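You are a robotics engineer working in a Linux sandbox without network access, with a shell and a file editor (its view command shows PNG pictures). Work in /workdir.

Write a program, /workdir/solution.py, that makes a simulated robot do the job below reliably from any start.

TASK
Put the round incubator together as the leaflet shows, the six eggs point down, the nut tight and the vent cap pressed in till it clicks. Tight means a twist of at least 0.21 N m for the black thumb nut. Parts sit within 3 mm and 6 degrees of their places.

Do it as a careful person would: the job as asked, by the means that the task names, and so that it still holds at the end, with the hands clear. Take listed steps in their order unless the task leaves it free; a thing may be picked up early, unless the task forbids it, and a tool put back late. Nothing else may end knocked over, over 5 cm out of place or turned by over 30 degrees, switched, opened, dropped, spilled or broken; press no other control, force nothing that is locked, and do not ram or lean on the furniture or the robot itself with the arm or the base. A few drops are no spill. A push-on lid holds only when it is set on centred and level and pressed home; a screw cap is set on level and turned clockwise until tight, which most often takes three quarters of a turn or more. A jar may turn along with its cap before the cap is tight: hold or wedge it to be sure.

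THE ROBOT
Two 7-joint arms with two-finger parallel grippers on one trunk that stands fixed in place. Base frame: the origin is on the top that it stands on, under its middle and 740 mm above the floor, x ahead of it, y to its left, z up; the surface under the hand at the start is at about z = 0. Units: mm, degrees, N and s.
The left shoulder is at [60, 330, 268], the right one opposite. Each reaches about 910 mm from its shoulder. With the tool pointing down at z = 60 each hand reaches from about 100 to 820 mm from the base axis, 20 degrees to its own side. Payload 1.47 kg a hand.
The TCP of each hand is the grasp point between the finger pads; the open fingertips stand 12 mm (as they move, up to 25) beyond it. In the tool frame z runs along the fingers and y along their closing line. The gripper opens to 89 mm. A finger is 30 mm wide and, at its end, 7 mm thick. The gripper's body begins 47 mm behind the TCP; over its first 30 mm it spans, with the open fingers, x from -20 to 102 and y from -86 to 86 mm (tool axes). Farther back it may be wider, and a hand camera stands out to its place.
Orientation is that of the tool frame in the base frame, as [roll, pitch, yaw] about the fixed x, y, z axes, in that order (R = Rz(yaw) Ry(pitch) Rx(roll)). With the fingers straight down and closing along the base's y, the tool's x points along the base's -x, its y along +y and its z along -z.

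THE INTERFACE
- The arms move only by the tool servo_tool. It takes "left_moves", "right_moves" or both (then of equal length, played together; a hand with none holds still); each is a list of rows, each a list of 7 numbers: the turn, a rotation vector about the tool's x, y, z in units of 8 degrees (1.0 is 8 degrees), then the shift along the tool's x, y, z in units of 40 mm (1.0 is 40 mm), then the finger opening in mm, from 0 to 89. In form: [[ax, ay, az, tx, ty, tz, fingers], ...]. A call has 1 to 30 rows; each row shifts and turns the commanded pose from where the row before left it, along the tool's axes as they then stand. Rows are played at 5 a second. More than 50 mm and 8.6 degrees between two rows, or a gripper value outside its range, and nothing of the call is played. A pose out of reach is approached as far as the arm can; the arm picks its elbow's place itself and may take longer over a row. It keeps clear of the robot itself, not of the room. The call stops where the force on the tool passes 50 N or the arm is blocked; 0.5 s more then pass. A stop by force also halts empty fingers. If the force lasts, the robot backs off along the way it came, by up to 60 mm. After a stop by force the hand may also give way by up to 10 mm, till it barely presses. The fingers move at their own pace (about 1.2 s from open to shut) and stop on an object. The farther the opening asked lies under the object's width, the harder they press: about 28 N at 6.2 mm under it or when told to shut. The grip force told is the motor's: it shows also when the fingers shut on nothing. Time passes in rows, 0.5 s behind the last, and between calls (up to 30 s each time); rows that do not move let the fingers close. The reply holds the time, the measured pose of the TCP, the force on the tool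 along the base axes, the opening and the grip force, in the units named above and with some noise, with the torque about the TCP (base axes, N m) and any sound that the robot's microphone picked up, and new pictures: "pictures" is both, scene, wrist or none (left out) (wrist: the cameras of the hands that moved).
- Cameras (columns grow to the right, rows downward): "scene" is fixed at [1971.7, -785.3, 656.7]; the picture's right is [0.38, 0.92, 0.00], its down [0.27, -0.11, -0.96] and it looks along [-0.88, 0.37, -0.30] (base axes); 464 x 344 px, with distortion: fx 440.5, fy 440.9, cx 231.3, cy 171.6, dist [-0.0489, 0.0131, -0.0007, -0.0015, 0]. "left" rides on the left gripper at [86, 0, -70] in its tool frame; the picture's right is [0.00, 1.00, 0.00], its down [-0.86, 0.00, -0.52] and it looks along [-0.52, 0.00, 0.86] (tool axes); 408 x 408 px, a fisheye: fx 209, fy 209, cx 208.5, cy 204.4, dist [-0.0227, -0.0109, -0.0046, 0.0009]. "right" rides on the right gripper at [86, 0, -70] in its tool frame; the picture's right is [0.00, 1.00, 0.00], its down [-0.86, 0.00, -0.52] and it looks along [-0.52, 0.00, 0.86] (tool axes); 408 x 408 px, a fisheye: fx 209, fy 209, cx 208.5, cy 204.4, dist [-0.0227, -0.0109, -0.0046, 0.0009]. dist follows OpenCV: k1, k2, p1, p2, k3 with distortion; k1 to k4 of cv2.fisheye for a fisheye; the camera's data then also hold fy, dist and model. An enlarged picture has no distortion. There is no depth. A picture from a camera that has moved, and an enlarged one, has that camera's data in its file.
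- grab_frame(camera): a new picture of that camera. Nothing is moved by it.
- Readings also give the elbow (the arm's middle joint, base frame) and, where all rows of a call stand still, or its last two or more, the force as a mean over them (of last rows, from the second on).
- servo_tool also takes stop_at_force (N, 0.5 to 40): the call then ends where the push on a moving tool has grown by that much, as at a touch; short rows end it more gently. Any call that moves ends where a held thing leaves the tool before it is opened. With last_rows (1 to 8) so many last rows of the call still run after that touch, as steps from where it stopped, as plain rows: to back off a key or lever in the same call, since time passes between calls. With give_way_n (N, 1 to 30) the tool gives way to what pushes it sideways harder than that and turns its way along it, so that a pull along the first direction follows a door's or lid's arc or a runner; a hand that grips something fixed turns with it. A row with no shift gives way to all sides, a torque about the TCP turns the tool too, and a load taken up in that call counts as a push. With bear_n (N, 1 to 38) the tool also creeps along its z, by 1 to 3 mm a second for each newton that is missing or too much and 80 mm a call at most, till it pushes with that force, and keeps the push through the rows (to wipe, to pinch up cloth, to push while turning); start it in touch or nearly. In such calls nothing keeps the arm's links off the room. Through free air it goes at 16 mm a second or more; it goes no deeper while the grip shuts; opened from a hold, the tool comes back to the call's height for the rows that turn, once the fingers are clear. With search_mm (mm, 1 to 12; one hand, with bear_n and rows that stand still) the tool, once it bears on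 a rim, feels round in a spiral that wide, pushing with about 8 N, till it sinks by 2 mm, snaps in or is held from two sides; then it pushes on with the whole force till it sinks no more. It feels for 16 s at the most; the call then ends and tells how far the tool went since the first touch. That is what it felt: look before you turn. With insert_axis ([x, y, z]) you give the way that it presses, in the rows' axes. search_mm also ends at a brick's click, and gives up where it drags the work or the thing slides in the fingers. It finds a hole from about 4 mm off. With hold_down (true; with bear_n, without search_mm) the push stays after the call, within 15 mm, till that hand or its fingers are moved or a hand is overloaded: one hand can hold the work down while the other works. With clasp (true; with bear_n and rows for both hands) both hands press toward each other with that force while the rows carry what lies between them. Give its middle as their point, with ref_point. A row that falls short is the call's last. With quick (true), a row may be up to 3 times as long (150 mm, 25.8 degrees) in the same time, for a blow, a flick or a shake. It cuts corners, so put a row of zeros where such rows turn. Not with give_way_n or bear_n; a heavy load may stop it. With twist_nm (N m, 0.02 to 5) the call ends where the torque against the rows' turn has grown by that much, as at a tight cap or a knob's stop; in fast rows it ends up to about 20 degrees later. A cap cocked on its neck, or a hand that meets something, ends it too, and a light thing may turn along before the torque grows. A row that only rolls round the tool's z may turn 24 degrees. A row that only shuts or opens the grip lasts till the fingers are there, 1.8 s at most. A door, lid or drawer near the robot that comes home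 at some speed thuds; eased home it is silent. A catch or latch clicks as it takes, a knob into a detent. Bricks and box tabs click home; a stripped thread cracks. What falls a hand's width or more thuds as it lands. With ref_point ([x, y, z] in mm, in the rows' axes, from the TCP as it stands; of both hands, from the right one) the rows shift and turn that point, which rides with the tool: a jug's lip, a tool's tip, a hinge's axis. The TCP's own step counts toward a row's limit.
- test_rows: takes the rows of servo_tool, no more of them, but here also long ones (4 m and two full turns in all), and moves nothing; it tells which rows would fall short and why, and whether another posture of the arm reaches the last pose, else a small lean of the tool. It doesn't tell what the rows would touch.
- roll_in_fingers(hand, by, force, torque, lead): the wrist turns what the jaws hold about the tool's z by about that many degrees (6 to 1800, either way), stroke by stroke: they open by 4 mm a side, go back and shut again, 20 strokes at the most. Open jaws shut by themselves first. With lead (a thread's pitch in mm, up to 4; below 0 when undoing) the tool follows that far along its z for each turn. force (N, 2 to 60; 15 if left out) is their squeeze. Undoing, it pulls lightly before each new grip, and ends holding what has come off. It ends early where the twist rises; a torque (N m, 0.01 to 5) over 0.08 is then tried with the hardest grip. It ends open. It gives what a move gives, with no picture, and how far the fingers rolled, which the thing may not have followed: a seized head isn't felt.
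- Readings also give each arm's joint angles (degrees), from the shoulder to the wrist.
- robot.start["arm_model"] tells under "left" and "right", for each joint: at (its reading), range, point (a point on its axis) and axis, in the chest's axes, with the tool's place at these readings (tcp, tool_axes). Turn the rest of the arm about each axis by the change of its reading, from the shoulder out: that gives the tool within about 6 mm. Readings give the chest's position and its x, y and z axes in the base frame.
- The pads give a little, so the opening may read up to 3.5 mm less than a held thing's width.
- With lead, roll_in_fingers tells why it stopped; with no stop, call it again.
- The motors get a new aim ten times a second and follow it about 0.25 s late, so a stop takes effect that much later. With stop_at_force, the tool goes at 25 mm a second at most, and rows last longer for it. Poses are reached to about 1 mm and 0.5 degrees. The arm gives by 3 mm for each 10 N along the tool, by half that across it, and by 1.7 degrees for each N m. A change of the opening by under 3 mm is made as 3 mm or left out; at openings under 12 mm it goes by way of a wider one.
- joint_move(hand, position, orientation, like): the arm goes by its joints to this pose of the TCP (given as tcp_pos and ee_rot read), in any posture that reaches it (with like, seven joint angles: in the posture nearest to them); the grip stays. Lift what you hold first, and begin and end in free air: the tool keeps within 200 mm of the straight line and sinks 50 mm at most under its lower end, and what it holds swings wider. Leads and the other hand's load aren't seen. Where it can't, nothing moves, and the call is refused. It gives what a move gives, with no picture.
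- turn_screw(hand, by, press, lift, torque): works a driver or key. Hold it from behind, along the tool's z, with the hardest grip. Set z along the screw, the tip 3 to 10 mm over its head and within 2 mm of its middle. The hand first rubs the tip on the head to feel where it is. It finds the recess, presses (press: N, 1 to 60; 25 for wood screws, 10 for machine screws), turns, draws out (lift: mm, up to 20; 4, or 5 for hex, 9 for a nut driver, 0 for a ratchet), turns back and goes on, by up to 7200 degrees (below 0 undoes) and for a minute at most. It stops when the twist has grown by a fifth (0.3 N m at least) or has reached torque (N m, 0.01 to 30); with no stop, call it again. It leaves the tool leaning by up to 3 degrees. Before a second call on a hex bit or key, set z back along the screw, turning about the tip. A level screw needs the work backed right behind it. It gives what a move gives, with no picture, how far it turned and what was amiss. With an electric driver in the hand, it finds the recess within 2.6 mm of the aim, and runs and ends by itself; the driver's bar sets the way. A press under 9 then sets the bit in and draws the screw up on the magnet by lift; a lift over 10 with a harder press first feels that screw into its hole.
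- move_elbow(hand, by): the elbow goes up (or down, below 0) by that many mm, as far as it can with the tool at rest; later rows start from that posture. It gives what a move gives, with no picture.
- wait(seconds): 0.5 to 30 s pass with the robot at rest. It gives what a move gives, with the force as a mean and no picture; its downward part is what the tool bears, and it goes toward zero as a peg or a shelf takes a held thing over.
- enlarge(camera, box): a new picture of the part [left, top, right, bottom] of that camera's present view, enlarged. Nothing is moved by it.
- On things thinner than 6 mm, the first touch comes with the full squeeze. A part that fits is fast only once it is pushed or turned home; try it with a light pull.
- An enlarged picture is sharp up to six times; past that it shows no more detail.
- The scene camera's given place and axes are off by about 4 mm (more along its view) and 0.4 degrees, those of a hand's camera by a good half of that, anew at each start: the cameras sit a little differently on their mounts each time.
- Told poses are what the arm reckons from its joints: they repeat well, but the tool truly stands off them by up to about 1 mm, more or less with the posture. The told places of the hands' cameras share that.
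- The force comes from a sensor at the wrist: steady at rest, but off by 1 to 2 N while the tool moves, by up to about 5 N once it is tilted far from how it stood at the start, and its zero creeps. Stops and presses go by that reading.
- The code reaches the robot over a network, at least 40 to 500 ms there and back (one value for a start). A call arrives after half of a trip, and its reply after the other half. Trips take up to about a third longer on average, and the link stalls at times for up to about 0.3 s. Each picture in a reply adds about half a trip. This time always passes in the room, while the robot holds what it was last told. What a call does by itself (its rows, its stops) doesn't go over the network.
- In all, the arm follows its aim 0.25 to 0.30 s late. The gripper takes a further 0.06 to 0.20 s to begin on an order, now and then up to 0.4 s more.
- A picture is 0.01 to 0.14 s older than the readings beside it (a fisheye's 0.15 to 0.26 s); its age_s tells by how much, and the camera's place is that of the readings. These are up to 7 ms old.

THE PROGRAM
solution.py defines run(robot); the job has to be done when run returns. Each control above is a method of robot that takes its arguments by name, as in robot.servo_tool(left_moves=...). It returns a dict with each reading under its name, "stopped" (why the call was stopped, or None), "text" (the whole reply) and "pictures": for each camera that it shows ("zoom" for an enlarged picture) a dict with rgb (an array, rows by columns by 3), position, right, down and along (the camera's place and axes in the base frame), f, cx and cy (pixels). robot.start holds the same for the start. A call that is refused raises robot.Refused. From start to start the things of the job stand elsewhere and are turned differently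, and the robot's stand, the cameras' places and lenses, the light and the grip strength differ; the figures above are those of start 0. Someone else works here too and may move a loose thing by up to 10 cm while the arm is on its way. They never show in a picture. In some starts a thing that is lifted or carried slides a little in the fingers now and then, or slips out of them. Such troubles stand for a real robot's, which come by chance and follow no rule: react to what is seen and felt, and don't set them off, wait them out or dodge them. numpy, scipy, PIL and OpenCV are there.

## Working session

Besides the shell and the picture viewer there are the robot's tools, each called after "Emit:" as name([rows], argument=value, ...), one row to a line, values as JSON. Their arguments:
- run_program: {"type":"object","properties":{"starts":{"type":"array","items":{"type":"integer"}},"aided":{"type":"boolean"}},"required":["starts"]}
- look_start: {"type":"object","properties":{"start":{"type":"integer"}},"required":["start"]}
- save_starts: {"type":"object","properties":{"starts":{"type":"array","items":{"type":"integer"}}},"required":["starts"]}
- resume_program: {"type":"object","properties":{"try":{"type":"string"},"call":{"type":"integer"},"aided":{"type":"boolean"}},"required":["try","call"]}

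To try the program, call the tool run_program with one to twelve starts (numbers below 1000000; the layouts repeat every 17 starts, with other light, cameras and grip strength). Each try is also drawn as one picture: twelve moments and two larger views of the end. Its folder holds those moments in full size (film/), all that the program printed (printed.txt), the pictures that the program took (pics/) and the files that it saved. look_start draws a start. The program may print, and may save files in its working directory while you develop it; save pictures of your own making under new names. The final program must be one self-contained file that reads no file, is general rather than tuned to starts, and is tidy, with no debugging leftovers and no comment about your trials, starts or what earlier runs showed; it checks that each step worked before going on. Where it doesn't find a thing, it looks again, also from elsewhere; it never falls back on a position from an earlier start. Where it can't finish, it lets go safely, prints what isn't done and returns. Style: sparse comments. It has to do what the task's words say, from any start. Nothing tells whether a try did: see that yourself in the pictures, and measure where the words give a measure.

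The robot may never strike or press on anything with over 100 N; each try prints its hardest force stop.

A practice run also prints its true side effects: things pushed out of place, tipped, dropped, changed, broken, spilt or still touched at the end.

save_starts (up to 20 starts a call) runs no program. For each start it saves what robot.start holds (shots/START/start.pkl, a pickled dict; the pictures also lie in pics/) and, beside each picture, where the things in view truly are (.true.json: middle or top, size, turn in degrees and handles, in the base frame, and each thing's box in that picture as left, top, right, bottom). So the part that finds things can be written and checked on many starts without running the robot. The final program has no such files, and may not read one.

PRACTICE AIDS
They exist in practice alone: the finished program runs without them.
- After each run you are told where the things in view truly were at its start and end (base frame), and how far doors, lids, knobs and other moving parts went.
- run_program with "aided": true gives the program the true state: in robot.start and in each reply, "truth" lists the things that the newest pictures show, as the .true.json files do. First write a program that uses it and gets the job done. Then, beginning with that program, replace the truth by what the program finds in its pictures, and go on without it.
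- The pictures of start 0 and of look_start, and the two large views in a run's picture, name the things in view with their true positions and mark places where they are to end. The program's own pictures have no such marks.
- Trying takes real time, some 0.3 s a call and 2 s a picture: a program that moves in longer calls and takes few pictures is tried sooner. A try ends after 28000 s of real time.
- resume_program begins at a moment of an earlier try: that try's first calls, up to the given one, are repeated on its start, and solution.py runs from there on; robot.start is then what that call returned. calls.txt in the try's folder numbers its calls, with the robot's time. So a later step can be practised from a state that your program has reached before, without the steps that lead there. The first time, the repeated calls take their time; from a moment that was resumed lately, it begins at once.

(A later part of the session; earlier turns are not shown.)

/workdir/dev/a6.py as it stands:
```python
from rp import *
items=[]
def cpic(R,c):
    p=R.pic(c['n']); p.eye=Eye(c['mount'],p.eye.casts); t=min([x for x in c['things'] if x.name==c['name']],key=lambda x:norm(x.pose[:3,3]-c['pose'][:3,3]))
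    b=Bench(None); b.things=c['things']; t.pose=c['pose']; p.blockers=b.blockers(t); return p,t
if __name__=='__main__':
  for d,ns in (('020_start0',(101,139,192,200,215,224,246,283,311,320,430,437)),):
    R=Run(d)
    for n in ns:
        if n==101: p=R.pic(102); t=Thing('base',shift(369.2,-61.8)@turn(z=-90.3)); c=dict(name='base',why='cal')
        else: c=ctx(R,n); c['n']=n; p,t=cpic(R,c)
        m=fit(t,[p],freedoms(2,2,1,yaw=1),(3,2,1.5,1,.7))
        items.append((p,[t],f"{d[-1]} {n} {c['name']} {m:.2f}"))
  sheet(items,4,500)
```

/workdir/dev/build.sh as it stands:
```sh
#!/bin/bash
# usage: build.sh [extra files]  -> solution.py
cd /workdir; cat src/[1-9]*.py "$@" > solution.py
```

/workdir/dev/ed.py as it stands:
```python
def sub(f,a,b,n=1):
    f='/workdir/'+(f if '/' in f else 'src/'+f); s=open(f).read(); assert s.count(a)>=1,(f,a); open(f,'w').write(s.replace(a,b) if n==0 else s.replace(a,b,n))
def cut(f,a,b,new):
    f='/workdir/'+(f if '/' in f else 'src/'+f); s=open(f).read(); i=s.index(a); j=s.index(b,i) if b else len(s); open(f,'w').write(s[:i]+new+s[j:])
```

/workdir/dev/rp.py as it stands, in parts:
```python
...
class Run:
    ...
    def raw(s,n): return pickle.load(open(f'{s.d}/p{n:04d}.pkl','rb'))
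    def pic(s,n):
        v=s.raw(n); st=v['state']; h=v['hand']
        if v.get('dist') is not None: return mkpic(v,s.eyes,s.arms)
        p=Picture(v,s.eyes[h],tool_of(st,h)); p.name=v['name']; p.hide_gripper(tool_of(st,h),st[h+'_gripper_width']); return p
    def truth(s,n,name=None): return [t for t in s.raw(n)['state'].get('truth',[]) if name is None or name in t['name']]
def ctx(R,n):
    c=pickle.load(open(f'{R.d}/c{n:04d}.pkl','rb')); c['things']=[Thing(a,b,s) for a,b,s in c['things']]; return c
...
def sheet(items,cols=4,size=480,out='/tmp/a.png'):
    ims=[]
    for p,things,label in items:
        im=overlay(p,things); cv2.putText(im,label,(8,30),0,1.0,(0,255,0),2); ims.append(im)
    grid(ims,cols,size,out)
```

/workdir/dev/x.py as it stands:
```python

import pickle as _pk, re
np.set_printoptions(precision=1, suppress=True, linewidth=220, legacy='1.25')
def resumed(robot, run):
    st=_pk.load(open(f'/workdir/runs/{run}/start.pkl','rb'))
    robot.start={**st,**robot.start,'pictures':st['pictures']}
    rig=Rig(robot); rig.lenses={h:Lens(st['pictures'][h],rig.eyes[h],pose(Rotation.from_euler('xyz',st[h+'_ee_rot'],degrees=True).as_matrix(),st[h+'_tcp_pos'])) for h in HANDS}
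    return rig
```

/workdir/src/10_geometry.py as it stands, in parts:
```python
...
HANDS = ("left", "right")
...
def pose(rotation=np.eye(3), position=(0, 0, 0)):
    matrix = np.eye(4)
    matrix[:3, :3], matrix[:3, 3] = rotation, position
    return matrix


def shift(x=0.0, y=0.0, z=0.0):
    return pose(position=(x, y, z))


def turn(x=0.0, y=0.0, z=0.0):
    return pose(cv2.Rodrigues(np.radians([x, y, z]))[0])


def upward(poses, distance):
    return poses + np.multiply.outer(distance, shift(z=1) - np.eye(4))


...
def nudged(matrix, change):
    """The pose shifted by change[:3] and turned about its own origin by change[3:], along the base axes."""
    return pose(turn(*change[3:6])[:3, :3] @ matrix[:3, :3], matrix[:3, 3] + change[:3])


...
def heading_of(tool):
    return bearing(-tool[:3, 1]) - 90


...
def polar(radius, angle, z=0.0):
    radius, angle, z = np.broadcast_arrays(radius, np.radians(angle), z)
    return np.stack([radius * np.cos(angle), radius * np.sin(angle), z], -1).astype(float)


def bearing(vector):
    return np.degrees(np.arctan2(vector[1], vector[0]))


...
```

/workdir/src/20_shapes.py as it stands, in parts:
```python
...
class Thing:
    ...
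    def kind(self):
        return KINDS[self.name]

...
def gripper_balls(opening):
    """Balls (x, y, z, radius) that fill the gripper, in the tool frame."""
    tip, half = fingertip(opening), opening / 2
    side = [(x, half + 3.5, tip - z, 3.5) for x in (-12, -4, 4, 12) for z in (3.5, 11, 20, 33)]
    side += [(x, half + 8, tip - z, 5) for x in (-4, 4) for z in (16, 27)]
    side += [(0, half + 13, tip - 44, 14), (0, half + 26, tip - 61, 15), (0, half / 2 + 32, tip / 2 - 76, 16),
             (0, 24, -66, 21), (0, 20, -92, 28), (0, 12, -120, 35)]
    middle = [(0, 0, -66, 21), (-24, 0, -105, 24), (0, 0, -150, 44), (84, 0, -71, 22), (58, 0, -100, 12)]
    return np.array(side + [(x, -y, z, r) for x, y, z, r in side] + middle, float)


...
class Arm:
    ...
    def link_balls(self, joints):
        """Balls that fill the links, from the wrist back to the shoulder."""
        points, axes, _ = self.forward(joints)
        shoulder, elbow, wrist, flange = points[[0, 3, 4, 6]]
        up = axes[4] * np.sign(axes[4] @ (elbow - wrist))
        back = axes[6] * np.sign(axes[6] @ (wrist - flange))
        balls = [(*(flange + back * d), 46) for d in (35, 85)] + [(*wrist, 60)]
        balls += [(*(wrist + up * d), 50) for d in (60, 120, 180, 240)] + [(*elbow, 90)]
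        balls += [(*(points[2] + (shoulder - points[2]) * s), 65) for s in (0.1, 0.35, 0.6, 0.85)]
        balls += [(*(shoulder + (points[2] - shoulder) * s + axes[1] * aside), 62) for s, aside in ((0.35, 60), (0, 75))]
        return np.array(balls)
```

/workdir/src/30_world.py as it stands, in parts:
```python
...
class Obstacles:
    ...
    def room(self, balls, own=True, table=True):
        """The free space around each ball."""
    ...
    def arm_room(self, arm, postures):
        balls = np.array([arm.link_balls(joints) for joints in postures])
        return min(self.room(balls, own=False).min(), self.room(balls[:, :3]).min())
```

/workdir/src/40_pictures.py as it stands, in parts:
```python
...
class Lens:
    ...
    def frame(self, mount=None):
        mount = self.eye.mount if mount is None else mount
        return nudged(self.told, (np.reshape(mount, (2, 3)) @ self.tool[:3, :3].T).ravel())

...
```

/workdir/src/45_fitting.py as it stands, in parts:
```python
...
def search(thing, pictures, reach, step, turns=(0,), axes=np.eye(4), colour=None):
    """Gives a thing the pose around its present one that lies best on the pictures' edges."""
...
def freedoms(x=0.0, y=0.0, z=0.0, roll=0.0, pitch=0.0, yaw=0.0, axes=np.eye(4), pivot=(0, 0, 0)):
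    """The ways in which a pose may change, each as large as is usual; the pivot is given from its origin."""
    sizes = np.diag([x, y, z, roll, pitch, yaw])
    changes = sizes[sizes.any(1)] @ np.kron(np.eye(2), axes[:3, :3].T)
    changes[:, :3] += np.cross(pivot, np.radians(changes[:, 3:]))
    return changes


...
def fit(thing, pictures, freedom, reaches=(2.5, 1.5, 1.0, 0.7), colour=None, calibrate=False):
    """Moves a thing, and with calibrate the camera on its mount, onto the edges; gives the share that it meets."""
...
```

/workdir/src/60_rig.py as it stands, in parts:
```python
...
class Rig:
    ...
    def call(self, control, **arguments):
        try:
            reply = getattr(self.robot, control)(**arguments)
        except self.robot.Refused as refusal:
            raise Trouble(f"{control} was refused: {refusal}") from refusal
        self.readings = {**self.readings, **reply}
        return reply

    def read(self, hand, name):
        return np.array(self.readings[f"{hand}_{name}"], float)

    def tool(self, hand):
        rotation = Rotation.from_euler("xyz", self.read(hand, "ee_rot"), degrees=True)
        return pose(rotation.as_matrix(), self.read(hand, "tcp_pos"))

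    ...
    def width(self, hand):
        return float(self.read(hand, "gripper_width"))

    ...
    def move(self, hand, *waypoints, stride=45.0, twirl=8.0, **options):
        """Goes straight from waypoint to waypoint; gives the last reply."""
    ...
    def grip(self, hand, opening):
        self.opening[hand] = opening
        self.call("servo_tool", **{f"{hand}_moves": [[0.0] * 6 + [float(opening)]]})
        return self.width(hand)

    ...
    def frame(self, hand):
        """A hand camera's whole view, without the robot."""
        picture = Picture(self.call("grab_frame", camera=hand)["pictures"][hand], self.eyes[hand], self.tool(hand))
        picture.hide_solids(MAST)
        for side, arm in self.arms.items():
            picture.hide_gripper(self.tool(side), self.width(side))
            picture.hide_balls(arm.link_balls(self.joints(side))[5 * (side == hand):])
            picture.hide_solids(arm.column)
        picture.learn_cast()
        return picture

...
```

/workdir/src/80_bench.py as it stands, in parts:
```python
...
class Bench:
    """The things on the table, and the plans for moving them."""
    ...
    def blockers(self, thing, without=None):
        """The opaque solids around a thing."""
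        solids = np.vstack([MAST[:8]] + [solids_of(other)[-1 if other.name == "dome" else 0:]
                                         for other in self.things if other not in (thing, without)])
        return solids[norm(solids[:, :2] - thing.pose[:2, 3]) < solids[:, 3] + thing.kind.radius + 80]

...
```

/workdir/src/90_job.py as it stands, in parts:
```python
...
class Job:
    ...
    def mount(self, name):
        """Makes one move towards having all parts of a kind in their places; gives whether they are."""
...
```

View /tmp/a.png

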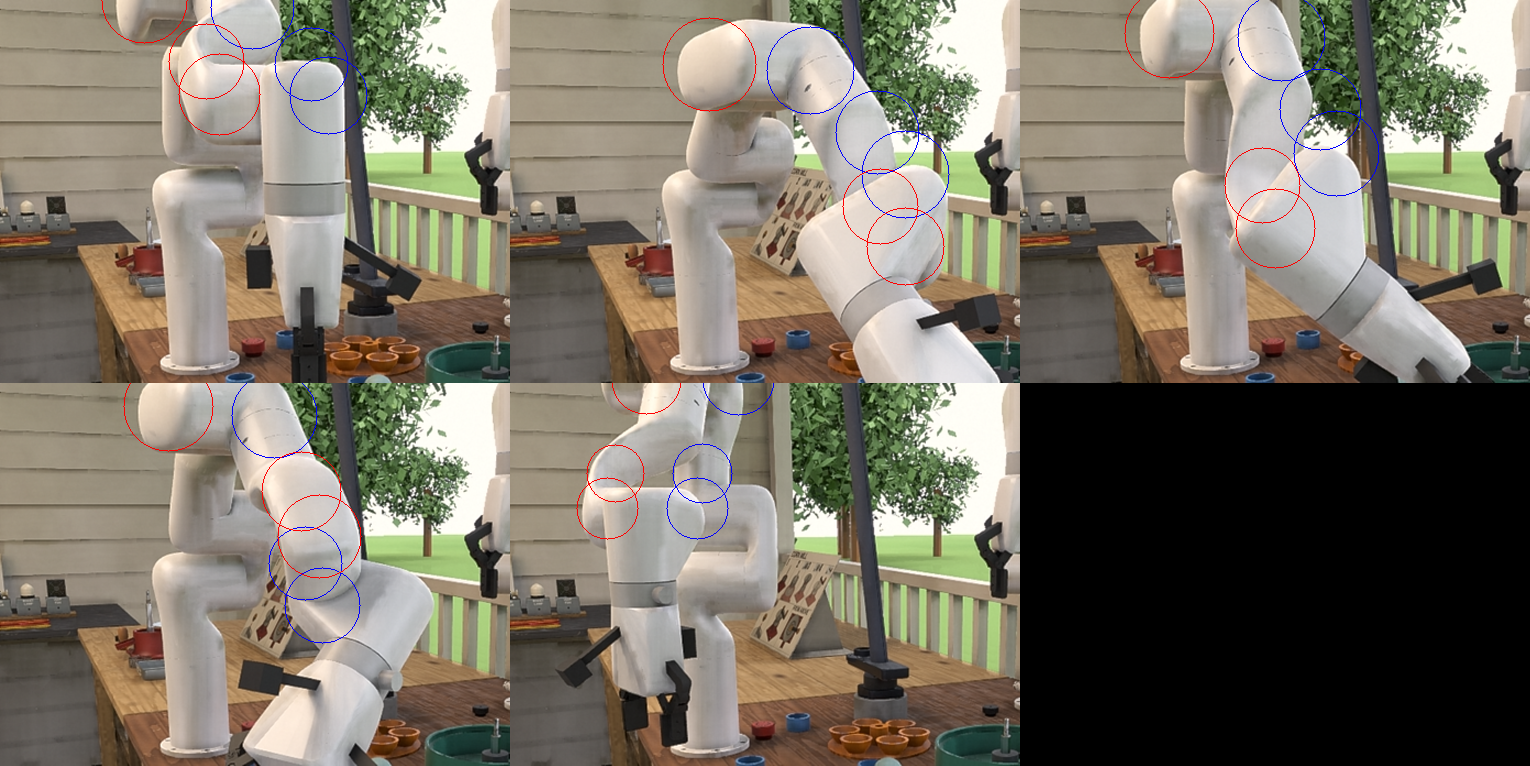

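```bash
cd /workdir/dev && python - <<'EOF'
from ed import *
sub('20_shapes.py','''             (0, 24, -66, 21), (0, 20, -92, 28), (0, 12, -120, 35)]
    middle = [(0, 0, -66, 21), (-24, 0, -105, 24), (0, 0, -150, 44), (84, 0, -71, 22), (58, 0, -100, 12)]
''','''             (4, 26, -72, 26), (3, 24, -98, 32), (0, 14, -124, 38)]
    side += [(x, y, -53, 8) for x in (-13, 22) for y in (14, 42)] + [(-50, 12, z, 7) for z in (-76, -103)]
    middle = [(0, 0, -75, 28), (-40, 0, -90, 17), (0, 0, -150, 44), (88, 0, -72, 22), (58, 0, -100, 12)]
''')
sub('20_shapes.py','''        balls += [(*(wrist + up * d), 50) for d in (60, 120, 180, 240)] + [(*elbow, 90)]
''','''        balls += [(*(wrist + up * d - axes[5] * 55), 44) for d in (0, 60)]
        balls += [(*(wrist + up * d), 50) for d in (60, 120, 180, 240)] + [(*elbow, 85), (*(elbow - axes[3] * 70), 62)]
''')
sub('30_world.py','self.room(balls[:, :3]).min()','self.room(balls[:, :4]).min()')
sub('60_rig.py','[5 * (side == hand):]','[7 * (side == hand):]')
EOF
cat > h1.py <<'EOF'
from rp import *
from a6 import cpic
items=[]
R=Run('031_start14'); print(R.nums[:40])
base=Thing('base',shift(431.9,-61.7)@turn(z=-84.7))
for n in [n for n in R.nums if 55<n<=69]:
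    p=R.pic(n); items.append((p,[base],f'14 {n}'))
R=Run('031_start16')
base=Thing('base',shift(335.7,-187.3)@turn(z=-135))
for n in [n for n in R.nums if 41<n<=54]:
    p=R.pic(n); items.append((p,[base],f'16 {n}'))
sheet(items,6,330)
EOF
python h1.py; sed -n 1,3p ../runs/031_start16/log.txt | cut -c1-150
```

```text
[7, 10, 13, 16, 19, 22, 26, 29, 32, 35, 38, 41, 45, 46, 49, 50, 53, 54, 60, 61, 64, 65, 68, 69, 74, 77, 80, 83, 86, 89, 93, 96, 99, 102, 105, 108, 112, 113, 116, 117]
  41.7 #41 stock [('base', [334.0, -189.0], 0), ('carousel', [235.0, 56.0], 0), ('dome', [582.0, -249.0], 0), ('holder', [464.0, -393.0], 0), ('pot', 
  62.1 #54 !! calibrate the base is not where it was seen
 101.3 #93 stock [('base', [333.0, -190.0], 0), ('carousel', [235.0, 56.0], 0), ('dome', [582.0, -249.0], 0), ('holder', [464.0, -392.0], 0), ('pot', 
```

View /tmp/a.png

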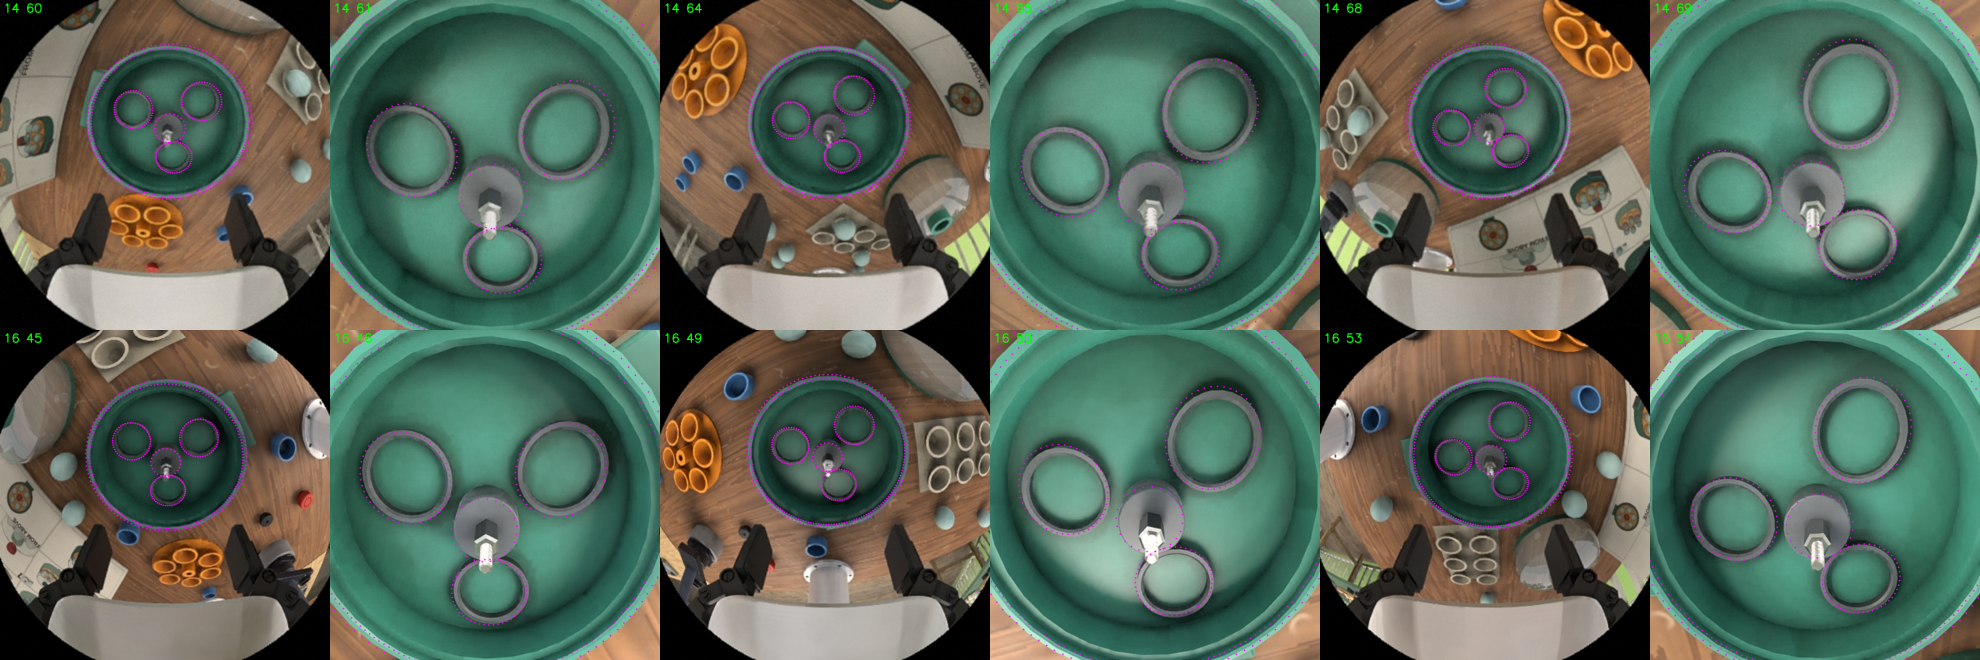

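```bash
cd /workdir/dev && cat > h2.py <<'EOF'
from rp import *
import ast
def sets(R):
    st=re.search(r"stock \[\('base', \[([-\d.]+), ([-\d.]+)\]",R.log)
    nums=[n for n in R.nums[12:24]]
    for h in HANDS:
        ns=[n for n in nums if R.raw(n)['hand']==h]
        if len(ns)>=4: yield h,ns
def truebase(R):
    t=[t for n in R.nums[:14] for t in R.truth(n,'base')][0]; c=np.array(t['centre'],float)
    return shift(*(c[:2]-polar(8,t['yaw']-90)[:2]))@turn(z=t['yaw']-90)
loose=freedoms(4,4,0.4,yaw=3)
def A(t,P):
    fit(t,P,loose,(10,7,5,3,2),'teal',calibrate=True); return fit(t,P,loose,(1.5,1,.7,.7),calibrate=True)
def B(t,P):
    fit(t,P,loose,(10,7,5),'teal',calibrate=True); return fit(t,P,loose,(4,3,2,1.5,1,.7,.7),calibrate=True)
def C(t,P):
    fit(t,P,loose,(10,7,5,3,2),'teal',calibrate=True); return fit(t,P,loose,(3,2.5,2,1.5,1.5,1,.7,.7),calibrate=True)
def D(t,P):
    return fit(t,P,loose,(8,6,5,4,3,2.5,2,1.5,1,.7,.7),calibrate=True)
if __name__=='__main__':
  rng=np.random.default_rng(0)
  for d in sorted(glob.glob('/workdir/runs/029*')+glob.glob('/workdir/runs/031*')):
    if not os.path.exists(d+'/log.txt'): continue
    R=Run(d); T=truebase(R)
    for h,ns in sets(R):
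        P=[R.pic(n) for n in ns]; off=np.r_[rng.normal(0,2.5,2),0,0,0,rng.normal(0,1)]; out=[]
        for f in (A,B,C,D):
            R.eyes[h].mount=np.zeros(6); t=Thing('base',nudged(T,off)); m=f(t,P)
            out.append(f"{m:.2f} {R.eyes[h].mount[:3].round(1)} {(t.pose-T)[:2,3].round(1)}".ljust(36))
        print(d[-10:],h[0],len(P),*out,flush=True)
EOF
sed -i '1s/^/import os\n/' h2.py; python h2.py
```

```text
029_start0 l 6 0.73 [-1.1  0.1  1.1] [-0.3  1.3]    0.73 [-1.1  0.1  1.1] [-0.3  1.3]    0.73 [-1.1  0.1  1.1] [-0.3  1.3]    0.73 [-1.1  0.1  1.1] [-0.3  1.3]   
029_start0 r 6 0.71 [0.1 1.5 0.1] [ 0.7 -0. ]       0.71 [0.1 1.5 0.1] [ 0.7 -0. ]       0.71 [0.1 1.5 0.1] [ 0.7 -0. ]       0.71 [0.1 1.5 0.1] [ 0.7 -0. ]      
029_start2 l 6 0.80 [-2.3 -0.1 -0.8] [ 0.5 -1. ]    0.80 [-2.3 -0.1 -0.8] [ 0.5 -1. ]    0.80 [-2.3 -0.1 -0.8] [ 0.5 -1. ]    0.80 [-2.3 -0.1 -0.8] [ 0.5 -1. ]   
029_start2 r 6 0.78 [ 2.  -0.1 -0.2] [-2.1 -0.9]    0.78 [ 2.  -0.1 -0.2] [-2.1 -0.9]    0.78 [ 2.  -0.1 -0.2] [-2.1 -0.9]    0.78 [ 2.  -0.1 -0.2] [-2.1 -0.9]   
029_start7 l 6 0.70 [ 2.4 -1.9 -5.8] [ 0.2 -0.9]    0.70 [ 2.4 -1.9 -5.8] [ 0.2 -0.9]    0.70 [ 2.4 -1.9 -5.8] [ 0.2 -0.9]    0.70 [ 2.4 -1.9 -5.9] [ 0.2 -0.9]   
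029_start7 r 6 0.73 [ 2.4  2.6 -1.7] [-0.6  0.1]    0.73 [ 2.4  2.6 -1.7] [-0.6  0.1]    0.73 [ 2.4  2.6 -1.7] [-0.6  0.1]    0.73 [ 2.4  2.6 -1.8] [-0.6  0.1]   
029_start9 l 6 0.75 [ 0.9  0.8 -1.7] [0.6 0.1]      0.75 [ 0.9  0.8 -1.7] [0.6 0.1]      0.75 [ 0.9  0.8 -1.7] [0.6 0.1]      0.75 [ 0.9  0.8 -1.8] [0.6 0.1]     
029_start9 r 6 0.76 [-0.7 -1.6  2.6] [-0.4 -1.6]    0.76 [-0.7 -1.7  2.6] [-0.4 -1.6]    0.76 [-0.7 -1.6  2.6] [-0.4 -1.6]    0.76 [-0.7 -1.7  2.7] [-0.4 -1.6]   
31_start10 l 6 0.83 [-1.7  0.7  3.1] [-0.2 -0.1]    0.83 [-1.7  0.7  3.1] [-0.2 -0.1]    0.83 [-1.7  0.7  3.1] [-0.2 -0.1]    0.83 [-1.7  0.7  3.2] [-0.2 -0.1]   
31_start10 r 6 0.77 [-1.3 -4.8  0.9] [ 1.  -1.3]    0.77 [-1.3 -4.8  0.9] [ 1.  -1.3]    0.77 [-1.3 -4.8  0.9] [ 1.  -1.3]    0.77 [-1.3 -4.8  0.9] [ 1.  -1.3]   
31_start11 l 6 0.81 [-3.9  1.7  2.8] [1.3 0.6]      0.81 [-3.9  1.7  2.8] [1.3 0.6]      0.81 [-3.9  1.7  2.8] [1.3 0.6]      0.81 [-3.9  1.7  2.9] [1.3 0.6]     
31_start11 r 6 0.79 [-0.8 -0.2  2. ] [-1.3 -0.3]    0.79 [-0.8 -0.2  1.9] [-1.3 -0.3]    0.79 [-0.8 -0.2  2. ] [-1.3 -0.3]    0.79 [-0.8 -0.2  2. ] [-1.3 -0.3]   
31_start12 l 6 0.69 [ 0.3  1.6 -2. ] [ 0.1 -0.7]    0.69 [ 0.3  1.6 -2.1] [ 0.1 -0.7]    0.69 [ 0.3  1.6 -2. ] [ 0.1 -0.7]    0.69 [ 0.3  1.6 -2.1] [ 0.1 -0.7]   
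31_start12 r 6 0.68 [-0.1 -0.7 -2.7] [-2.1  1.2]    0.68 [-0.1 -0.7 -2.7] [-2.1  1.2]    0.68 [-0.1 -0.7 -2.7] [-2.1  1.2]    0.68 [-0.1 -0.7 -2.8] [-2.1  1.2]   
31_start13 l 6 0.81 [-0.8  1.7 -0.3] [-0.8  1.6]    0.81 [-0.8  1.7 -0.3] [-0.8  1.6]    0.81 [-0.8  1.7 -0.3] [-0.8  1.6]    0.81 [-0.8  1.7 -0.3] [-0.8  1.6]   
31_start13 r 6 0.80 [ 0.7 -0.6 -2.1] [ 0.6 -0.1]    0.80 [ 0.7 -0.6 -2.1] [ 0.6 -0.1]    0.80 [ 0.7 -0.6 -2.1] [ 0.6 -0.1]    0.80 [ 0.7 -0.6 -2.2] [ 0.6 -0.1]   
31_start14 l 6 0.79 [ 2.5  1.2 -2.8] [-0.4 -1. ]    0.79 [ 2.5  1.2 -2.9] [-0.4 -1. ]    0.79 [ 2.5  1.2 -2.8] [-0.4 -1. ]    0.79 [ 2.5  1.2 -2.9] [-0.4 -1. ]   
31_start14 r 6 0.78 [-0.6  0.3 -0.2] [-1.4  0.3]    0.78 [-0.6  0.3 -0.2] [-1.4  0.3]    0.78 [-0.6  0.3 -0.2] [-1.4  0.3]    0.78 [-0.6  0.3 -0.2] [-1.4  0.3]   
31_start15 l 6 0.80 [-0.3  0.8 -1.7] [-0.1 -0.5]    0.80 [-0.3  0.8 -1.8] [-0.1 -0.5]    0.80 [-0.3  0.8 -1.7] [-0.1 -0.5]    0.80 [-0.3  0.8 -1.8] [-0.1 -0.5]   
31_start15 r 6 0.77 [ 1.4 -1.3 -0.7] [-0.8  0.9]    0.77 [ 1.4 -1.3 -0.7] [-0.8  0.9]    0.77 [ 1.4 -1.3 -0.7] [-0.8  0.9]    0.77 [ 1.4 -1.3 -0.7] [-0.8  0.9]   
31_start16 l 6 0.55 [ 3.3 -4.5 -5.7] [ 6.7 -4.5]    0.55 [ 3.3 -4.3 -5.9] [ 6.7 -4.5]    0.55 [ 3.2 -4.4 -5.8] [ 6.7 -4.4]    0.55 [ 3.4 -4.1 -6.2] [ 6.6 -4.6]   
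31_start16 r 6 0.78 [ 3.2  0.6 -2.1] [-0.9 -1.4]    0.78 [ 3.2  0.6 -2.1] [-0.9 -1.4]    0.78 [ 3.2  0.6 -2.1] [-0.9 -1.4]    0.78 [ 3.2  0.6 -2.1] [-0.9 -1.4]   
031_start3 l 6 0.75 [-0.3 -0.1 -0.6] [ 1.7 -0.3]    0.75 [-0.3 -0.1 -0.6] [ 1.7 -0.3]    0.75 [-0.3 -0.1 -0.6] [ 1.7 -0.3]    0.75 [-0.3 -0.1 -0.6] [ 1.7 -0.3]   
031_start3 r 6 0.74 [-0.8  1.7  2.4] [0.1 0.6]      0.74 [-0.8  1.7  2.4] [0.1 0.6]      0.74 [-0.8  1.7  2.4] [0.1 0.6]      0.74 [-0.8  1.7  2.4] [0.1 0.6]     
031_start4 l 6 0.82 [-2.7 -1.1  2. ] [0.5 0.4]      0.82 [-2.7 -1.1  2. ] [0.5 0.4]      0.82 [-2.7 -1.1  2. ] [0.5 0.4]      0.82 [-2.7 -1.1  2. ] [0.5 0.4]     
031_start4 r 6 0.80 [-3.   2.2 -1.5] [-0.  -0.7]    0.80 [-3.   2.2 -1.5] [-0.  -0.7]    0.80 [-3.   2.2 -1.5] [-0.  -0.7]    0.80 [-3.   2.2 -1.6] [-0.  -0.7]   
031_start8 l 6 0.78 [-2.1  1.   1.1] [ 0.2 -1.1]    0.78 [-2.1  1.   1. ] [ 0.2 -1.1]    0.78 [-2.1  1.   1.1] [ 0.2 -1.1]    0.78 [-2.1  1.   1.1] [ 0.2 -1.1]   
031_start8 r 6 0.79 [-0.7 -1.5  2.4] [-0.7  0.6]    0.79 [-0.7 -1.5  2.4] [-0.7  0.6]    0.79 [-0.7 -1.5  2.4] [-0.7  0.6]    0.79 [-0.7 -1.5  2.4] [-0.7  0.6]   
```

```bash
cd /workdir/dev && cat > h3.py <<'EOF'
from h2 import *
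for d,h,lo,hi,T in (('031_start14','left',55,69,shift(431.9,-61.7)@turn(z=-84.7)),('031_start16','right',42,54,shift(334,-189)@turn(z=-135))):
  R=Run(d); P=[R.pic(n) for n in R.nums if lo<n<=hi]
  for f in (A,B,C,D):
    R.eyes[h].mount=np.zeros(6); t=Thing('base',T); m=f(t,P); print(d,f.__name__,round(m,2),R.eyes[h].mount.round(2),(t.pose-T)[:3,3].round(1))
  R.eyes[h].mount=np.zeros(6); t=Thing('base',T)
  for r in (10,7,5,3,2):
    m=fit(t,P,loose,(r,),'teal',calibrate=True); print('   ',r,round(m,2),R.eyes[h].mount.round(2),(t.pose-T)[:3,3].round(1),round(bearing(t.pose[:,0]),1))
EOF
python h3.py
```

```text
031_start14 A 0.34 [-1.35 -3.91  5.36 -1.41 -0.3   0.07] [ 0.9 -1.3  0.2]
031_start14 B 0.79 [ 2.47  1.2  -2.96  0.18 -0.36  0.03] [ 1.  -1.4  0. ]
031_start14 C 0.39 [-0.21  1.79  6.92  0.31 -0.45 -0.01] [ 1.  -1.4  0.3]
031_start14 D 0.79 [ 2.47  1.2  -2.9   0.17 -0.36  0.02] [ 1.  -1.4 -0.1]
    10 0.83 [-0.81  0.28  0.48 -0.    0.06 -0.01] [ 0.9 -0.8  0. ] -84.9
    7 0.74 [-1.17  0.54  1.24  0.03  0.07 -0.01] [ 1. -1.  0.] -85.0
    5 0.63 [-1.29  0.15  2.7  -0.11 -0.07 -0.  ] [ 0.9 -1.1  0.1] -85.0
    3 0.5 [-1.13 -0.31  3.62 -0.27 -0.19  0.01] [ 0.9 -1.2  0.2] -85.0
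    2 0.4 [-0.85 -0.76  3.84 -0.4  -0.28  0.02] [ 1.  -1.3  0.3] -85.0
031_start16 A 0.39 [ 0.22  0.69  7.44  0.16  0.06 -0.  ] [0.8 0.2 0.4]
031_start16 B 0.36 [-1.9  -0.97  1.27 -0.19  0.28  0.02] [0.9 0.3 0.2]
031_start16 C 0.39 [ 0.73  0.95  7.65  0.23 -0.06 -0.01] [0.7 0.2 0.4]
031_start16 D 0.78 [ 3.23  0.63 -2.1   0.14  0.07  0.03] [0.8 0.2 0. ]
    10 0.82 [ 0.05 -0.08  2.2  -0.05  0.26  0.  ] [0.5 0.2 0.1] -135.0
    7 0.73 [ 0.12  0.18  3.78  0.03  0.19 -0.  ] [0.8 0.2 0.2] -135.0
    5 0.62 [0.2  0.09 4.84 0.02 0.05 0.  ] [1.  0.3 0.3] -135.0
    3 0.49 [ 0.41 -0.13  5.32 -0.03 -0.03  0.01] [1.1 0.4 0.4] -135.0
    2 0.4 [ 0.51 -0.31  5.3  -0.09 -0.07  0.01] [1.1 0.4 0.6] -135.0
```

```bash
cd /workdir/dev && cat > h4.py <<'EOF'
import os
from rp import *
from a6 import cpic
items=[]
def meas(p,t,reach=8):
    yaw=bool(t.kind.turns); fr=freedoms(2,2,.8,0,0,yaw,pivot=t.middle-t.pose[:3,3]); tr=[copy(t),copy(t)]
    if reach: search(tr[1],[p],reach,1)
    m,x=max(((fit(x,[p],fr),x) for x in tr),key=lambda a:a[0]); return m,x
for d in sorted(glob.glob('/workdir/runs/029*')+glob.glob('/workdir/runs/031*')):
    if not os.path.exists(d+'/log.txt'): continue
    R=Run(d); L=re.findall(r'#(\d+)   measure stud [^\n]*?\] \[([^\]]*)\]',R.log)
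    if not L: continue
    n,xy=L[-1]; n=int(n); xy=np.array(xy.split(),float)[:2]
    low=np.array(re.search(r'lower \[([^\]]*)\]',R.log[R.log.index(f'#{n}   measure stud'):]).group(1).split(),float)
    c=ctx(R,n); c['n']=n; p,t=cpic(R,c); fin=xy+low[:2]
    car=[x for x in c['things'] if x.name=='carousel'][0]; b=Bench(None); b.things=c['things']; p.blockers=b.blockers(car)
    m,x=meas(p,car); p.blockers=b.blockers(t); t.pose=shift(*x.pose[:2,3])@pose(t.pose[:3,:3]); m2,y=meas(p,t,0)
    print(d[-10:],n,'z',low[2],'stud err',(xy-fin).round(1),'carousel',round(m,2),(x.pose[:2,3]-fin).round(1),'then stud',round(m2,2),(y.pose[:2,3]-fin).round(1))
    items.append((p,[y],f'{d[-2:]} {m2:.2f}'))
sheet(items,5,380)
EOF
python h4.py
```

```text
029_start0 176 z -0.29 stud err [0.4 0.4] carousel 0.88 [0.5 0.4] then stud 0.67 [0.4 0.3]
029_start2 171 z 0.1 stud err [-0.2 -0. ] carousel 0.92 [-0.2  0.3] then stud 0.71 [-0.  -0.1]
029_start9 174 z 10.0 stud err [-0.1 -0.6] carousel 0.79 [-3.4 -1.9] then stud 0.53 [-1.5 -1.1]
31_start10 186 z -0.3 stud err [ 2.  -1.2] carousel 0.65 [0.2 0.2] then stud 0.57 [ 0.7 -0.5]
31_start11 183 z 2.7 stud err [ 0.5 -0.6] carousel 0.82 [-0.4 -0.6] then stud 0.53 [ 0.5 -0.5]
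31_start12 395 z -0.57 stud err [ 0.7 -0.4] carousel 0.85 [0.1 0.2] then stud 0.71 [ 0.7 -0.4]
31_start16 304 z 0.09 stud err [ 0.1 -0.2] carousel 0.98 [ 0.2 -0.3] then stud 0.71 [-0.  -0.2]
031_start4 182 z -0.0 stud err [ 0.1 -0.2] carousel 0.81 [-0.3 -0.3] then stud 0.72 [ 0.1 -0.2]
```

View /tmp/a.png

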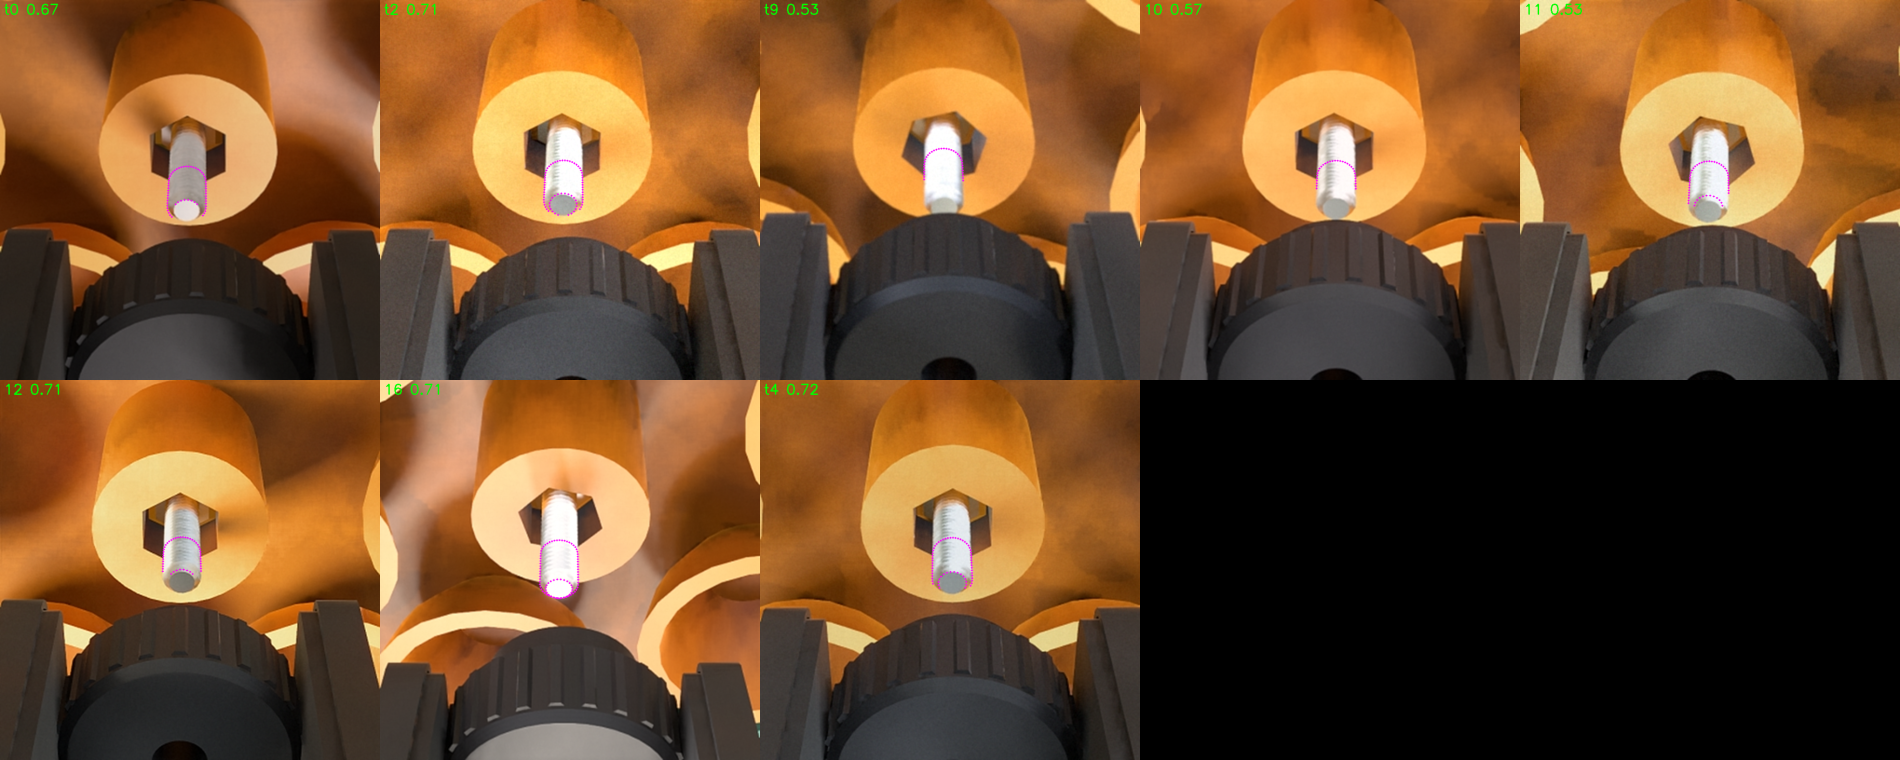

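```bash
cd /workdir && cat > dev/e14.py <<'EOF'
def run(robot):
    rig=resumed(robot,'031_start16'); h='right'
    def show(tag,r):
        rig.frame(h); tr={t['name']:t for t in rig.readings['truth']}
        print(tag,r['stopped'],r.get('heard'),'z',rig.tool(h)[2,3],'F',rig.read(h,'wrist_force'),'T',rig.read(h,'ft_torque')[2],'w',rig.width(h),rig.read(h,'grip_force'),[(tr[n]['centre'],tr[n]['yaw']) for n in ('black thumb nut','egg carousel') if n in tr])
    print(rig.tool(h)[2,3])
    for i in range(3):
        r=rig.call("roll_in_fingers", hand=h, by=720, force=20, torque=0.08, lead=1.0); show('roll',r); print([l for l in r['text'].split('\n') if 'roll' in l], [k for k in r if 'left' not in k and 'right' not in k])
        if r['stopped']: break
    rig.grip(h,0); show('grip',rig.call('wait',seconds=.5))
    show('push',rig.move(h,upward(rig.tool(h),-4),stride=2))
    for i in range(3):
        r=rig.move(h,rig.tool(h)@turn(z=28),twirl=1,twist_nm=0.33); show('turn',r); print(heading_of(rig.tool(h)))
EOF
dev/build.sh dev/x.py dev/e14.py
```

```text
(no output)
```

Emit:
resume_program(try="031_start16", call=322, aided=true)

```text
start 16: the program ran to its end; ended at 611 s after 13 calls; force stops 0; side effects: ri nut is still touched; picture: runs/039_start16/film.png
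truly, at the start (base frame, mm): round incubator base middle [330.0, -193.0, 46.0], turned -45.0 degrees; water pot middle [156.0, -253.0, 13.0], turned -33.0 degrees; water pot middle [376.0, -25.0, 13.0], turned -66.0 degrees; water pot middle [120.0, 198.0, 13.0], turned -36.0 degrees; egg carousel middle [233.0, 57.0, 17.0], turned -66.0 degrees; hatching egg middle [480.0, -59.0, 27.0], turned 146.0 degrees; hatching egg middle [618.0, -511.0, 27.0], turned -119.0 degrees; hatching egg middle [247.0, -384.0, 27.0], turned 120.0 degrees; hatching egg middle [403.0, -604.0, 27.0], turned -24.0 degrees; hatching egg middle [491.0, -149.0, 27.0], turned 43.0 degrees; hatching egg middle [341.0, -445.0, 27.0], turned 24.0 degrees; clear dome middle [587.0, -247.0, 48.0], turned -45.0 degrees; black thumb nut middle [114.0, -108.0, 9.0], turned 79.0 degrees; vent cap middle [35.0, -176.0, 13.0], turned -62.0 degrees; leaflet middle [589.0, 47.0, 133.0], turned -44.0 degrees; hatching egg holder middle [463.0, -392.0, 13.0], turned -45.0 degrees
truly, at the end (base frame, mm): round incubator base middle [329.0, -191.0, 46.0], turned -43.0 degrees; water pot middle [299.0, -223.0, 27.0], turned -16.0 degrees; water pot middle [321.0, -135.0, 27.0], turned -18.0 degrees; water pot middle [384.0, -197.0, 27.0], turned 161.0 degrees; egg carousel middle [335.0, -185.0, 59.0], turned -103.0 degrees; hatching egg middle [480.0, -59.0, 27.0], turned 146.0 degrees; hatching egg middle [618.0, -511.0, 27.0], turned -119.0 degrees; hatching egg middle [247.0, -384.0, 27.0], turned 120.0 degrees; hatching egg middle [403.0, -604.0, 27.0], turned -24.0 degrees; hatching egg middle [491.0, -149.0, 27.0], turned 43.0 degrees; hatching egg middle [341.0, -445.0, 27.0], turned 24.0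 degrees; clear dome middle [587.0, -247.0, 48.0], turned -45.0 degrees; black thumb nut middle [335.0, -185.0, 85.0], turned 22.0 degrees; vent cap middle [35.0, -176.0, 13.0], turned -62.0 degrees; hatching egg holder middle [463.0, -392.0, 13.0], turned -45.0 degrees; leaflet middle [589.0, 47.0, 133.0], turned -44.0 degrees
106.4
roll the twist at the wrist rose to the torque asked for None z 106.5 F [-1.   0.2  0.6] T -0.01 w 45.3 0.2 [([335.0, -185.0, 85.0], 35.0), ([335.0, -185.0, 59.0], -103.0)]
['fingers rolled: 1.0'] ['stopped', 'text', 't', 'chest position', 'chest axes', 'fingers rolled', 'strokes', 'truth', 'pictures']
grip None None z 106.5 F [-1.2  0.4  0.8] T 0.13 w 30.0 22.7 [([335.0, -185.0, 85.0], 35.0), ([335.0, -185.0, 59.0], -103.0)]
push None None z 106.5 F [-6.1 -2.1 11.3] T 0.07 w 30.0 22.5 [([335.0, -185.0, 85.0], 35.0), ([335.0, -185.0, 59.0], -103.0)]
turn stopped in row 16 (right hand): the torque grew by the amount asked; the commanded pose is now the measured one None z 106.4 F [-0.5  0.   0.7] T -0.17 w 30.0 22.6 [([335.0, -185.0, 85.0], 24.0), ([335.0, -185.0, 59.0], -103.0)]
6.911343954603481
turn stopped in row 3 (right hand): the torque grew by the amount asked; the commanded pose is now the measured one None z 106.4 F [-0.6  0.8  0.6] T -0.24 w 30.0 22.9 [([335.0, -185.0, 85.0], 23.0), ([335.0, -185.0, 59.0], -103.0)]
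6.4090750807898615
turn stopped in row 3 (right hand): the torque grew by the amount asked; the commanded pose is now the measured one None z 106.4 F [-0.9  0.5  1.1] T -0.28 w 30.0 22.9 [([335.0, -185.0, 85.0], 22.0), ([335.0, -185.0, 59.0], -103.0)]
6.009075080789856
```

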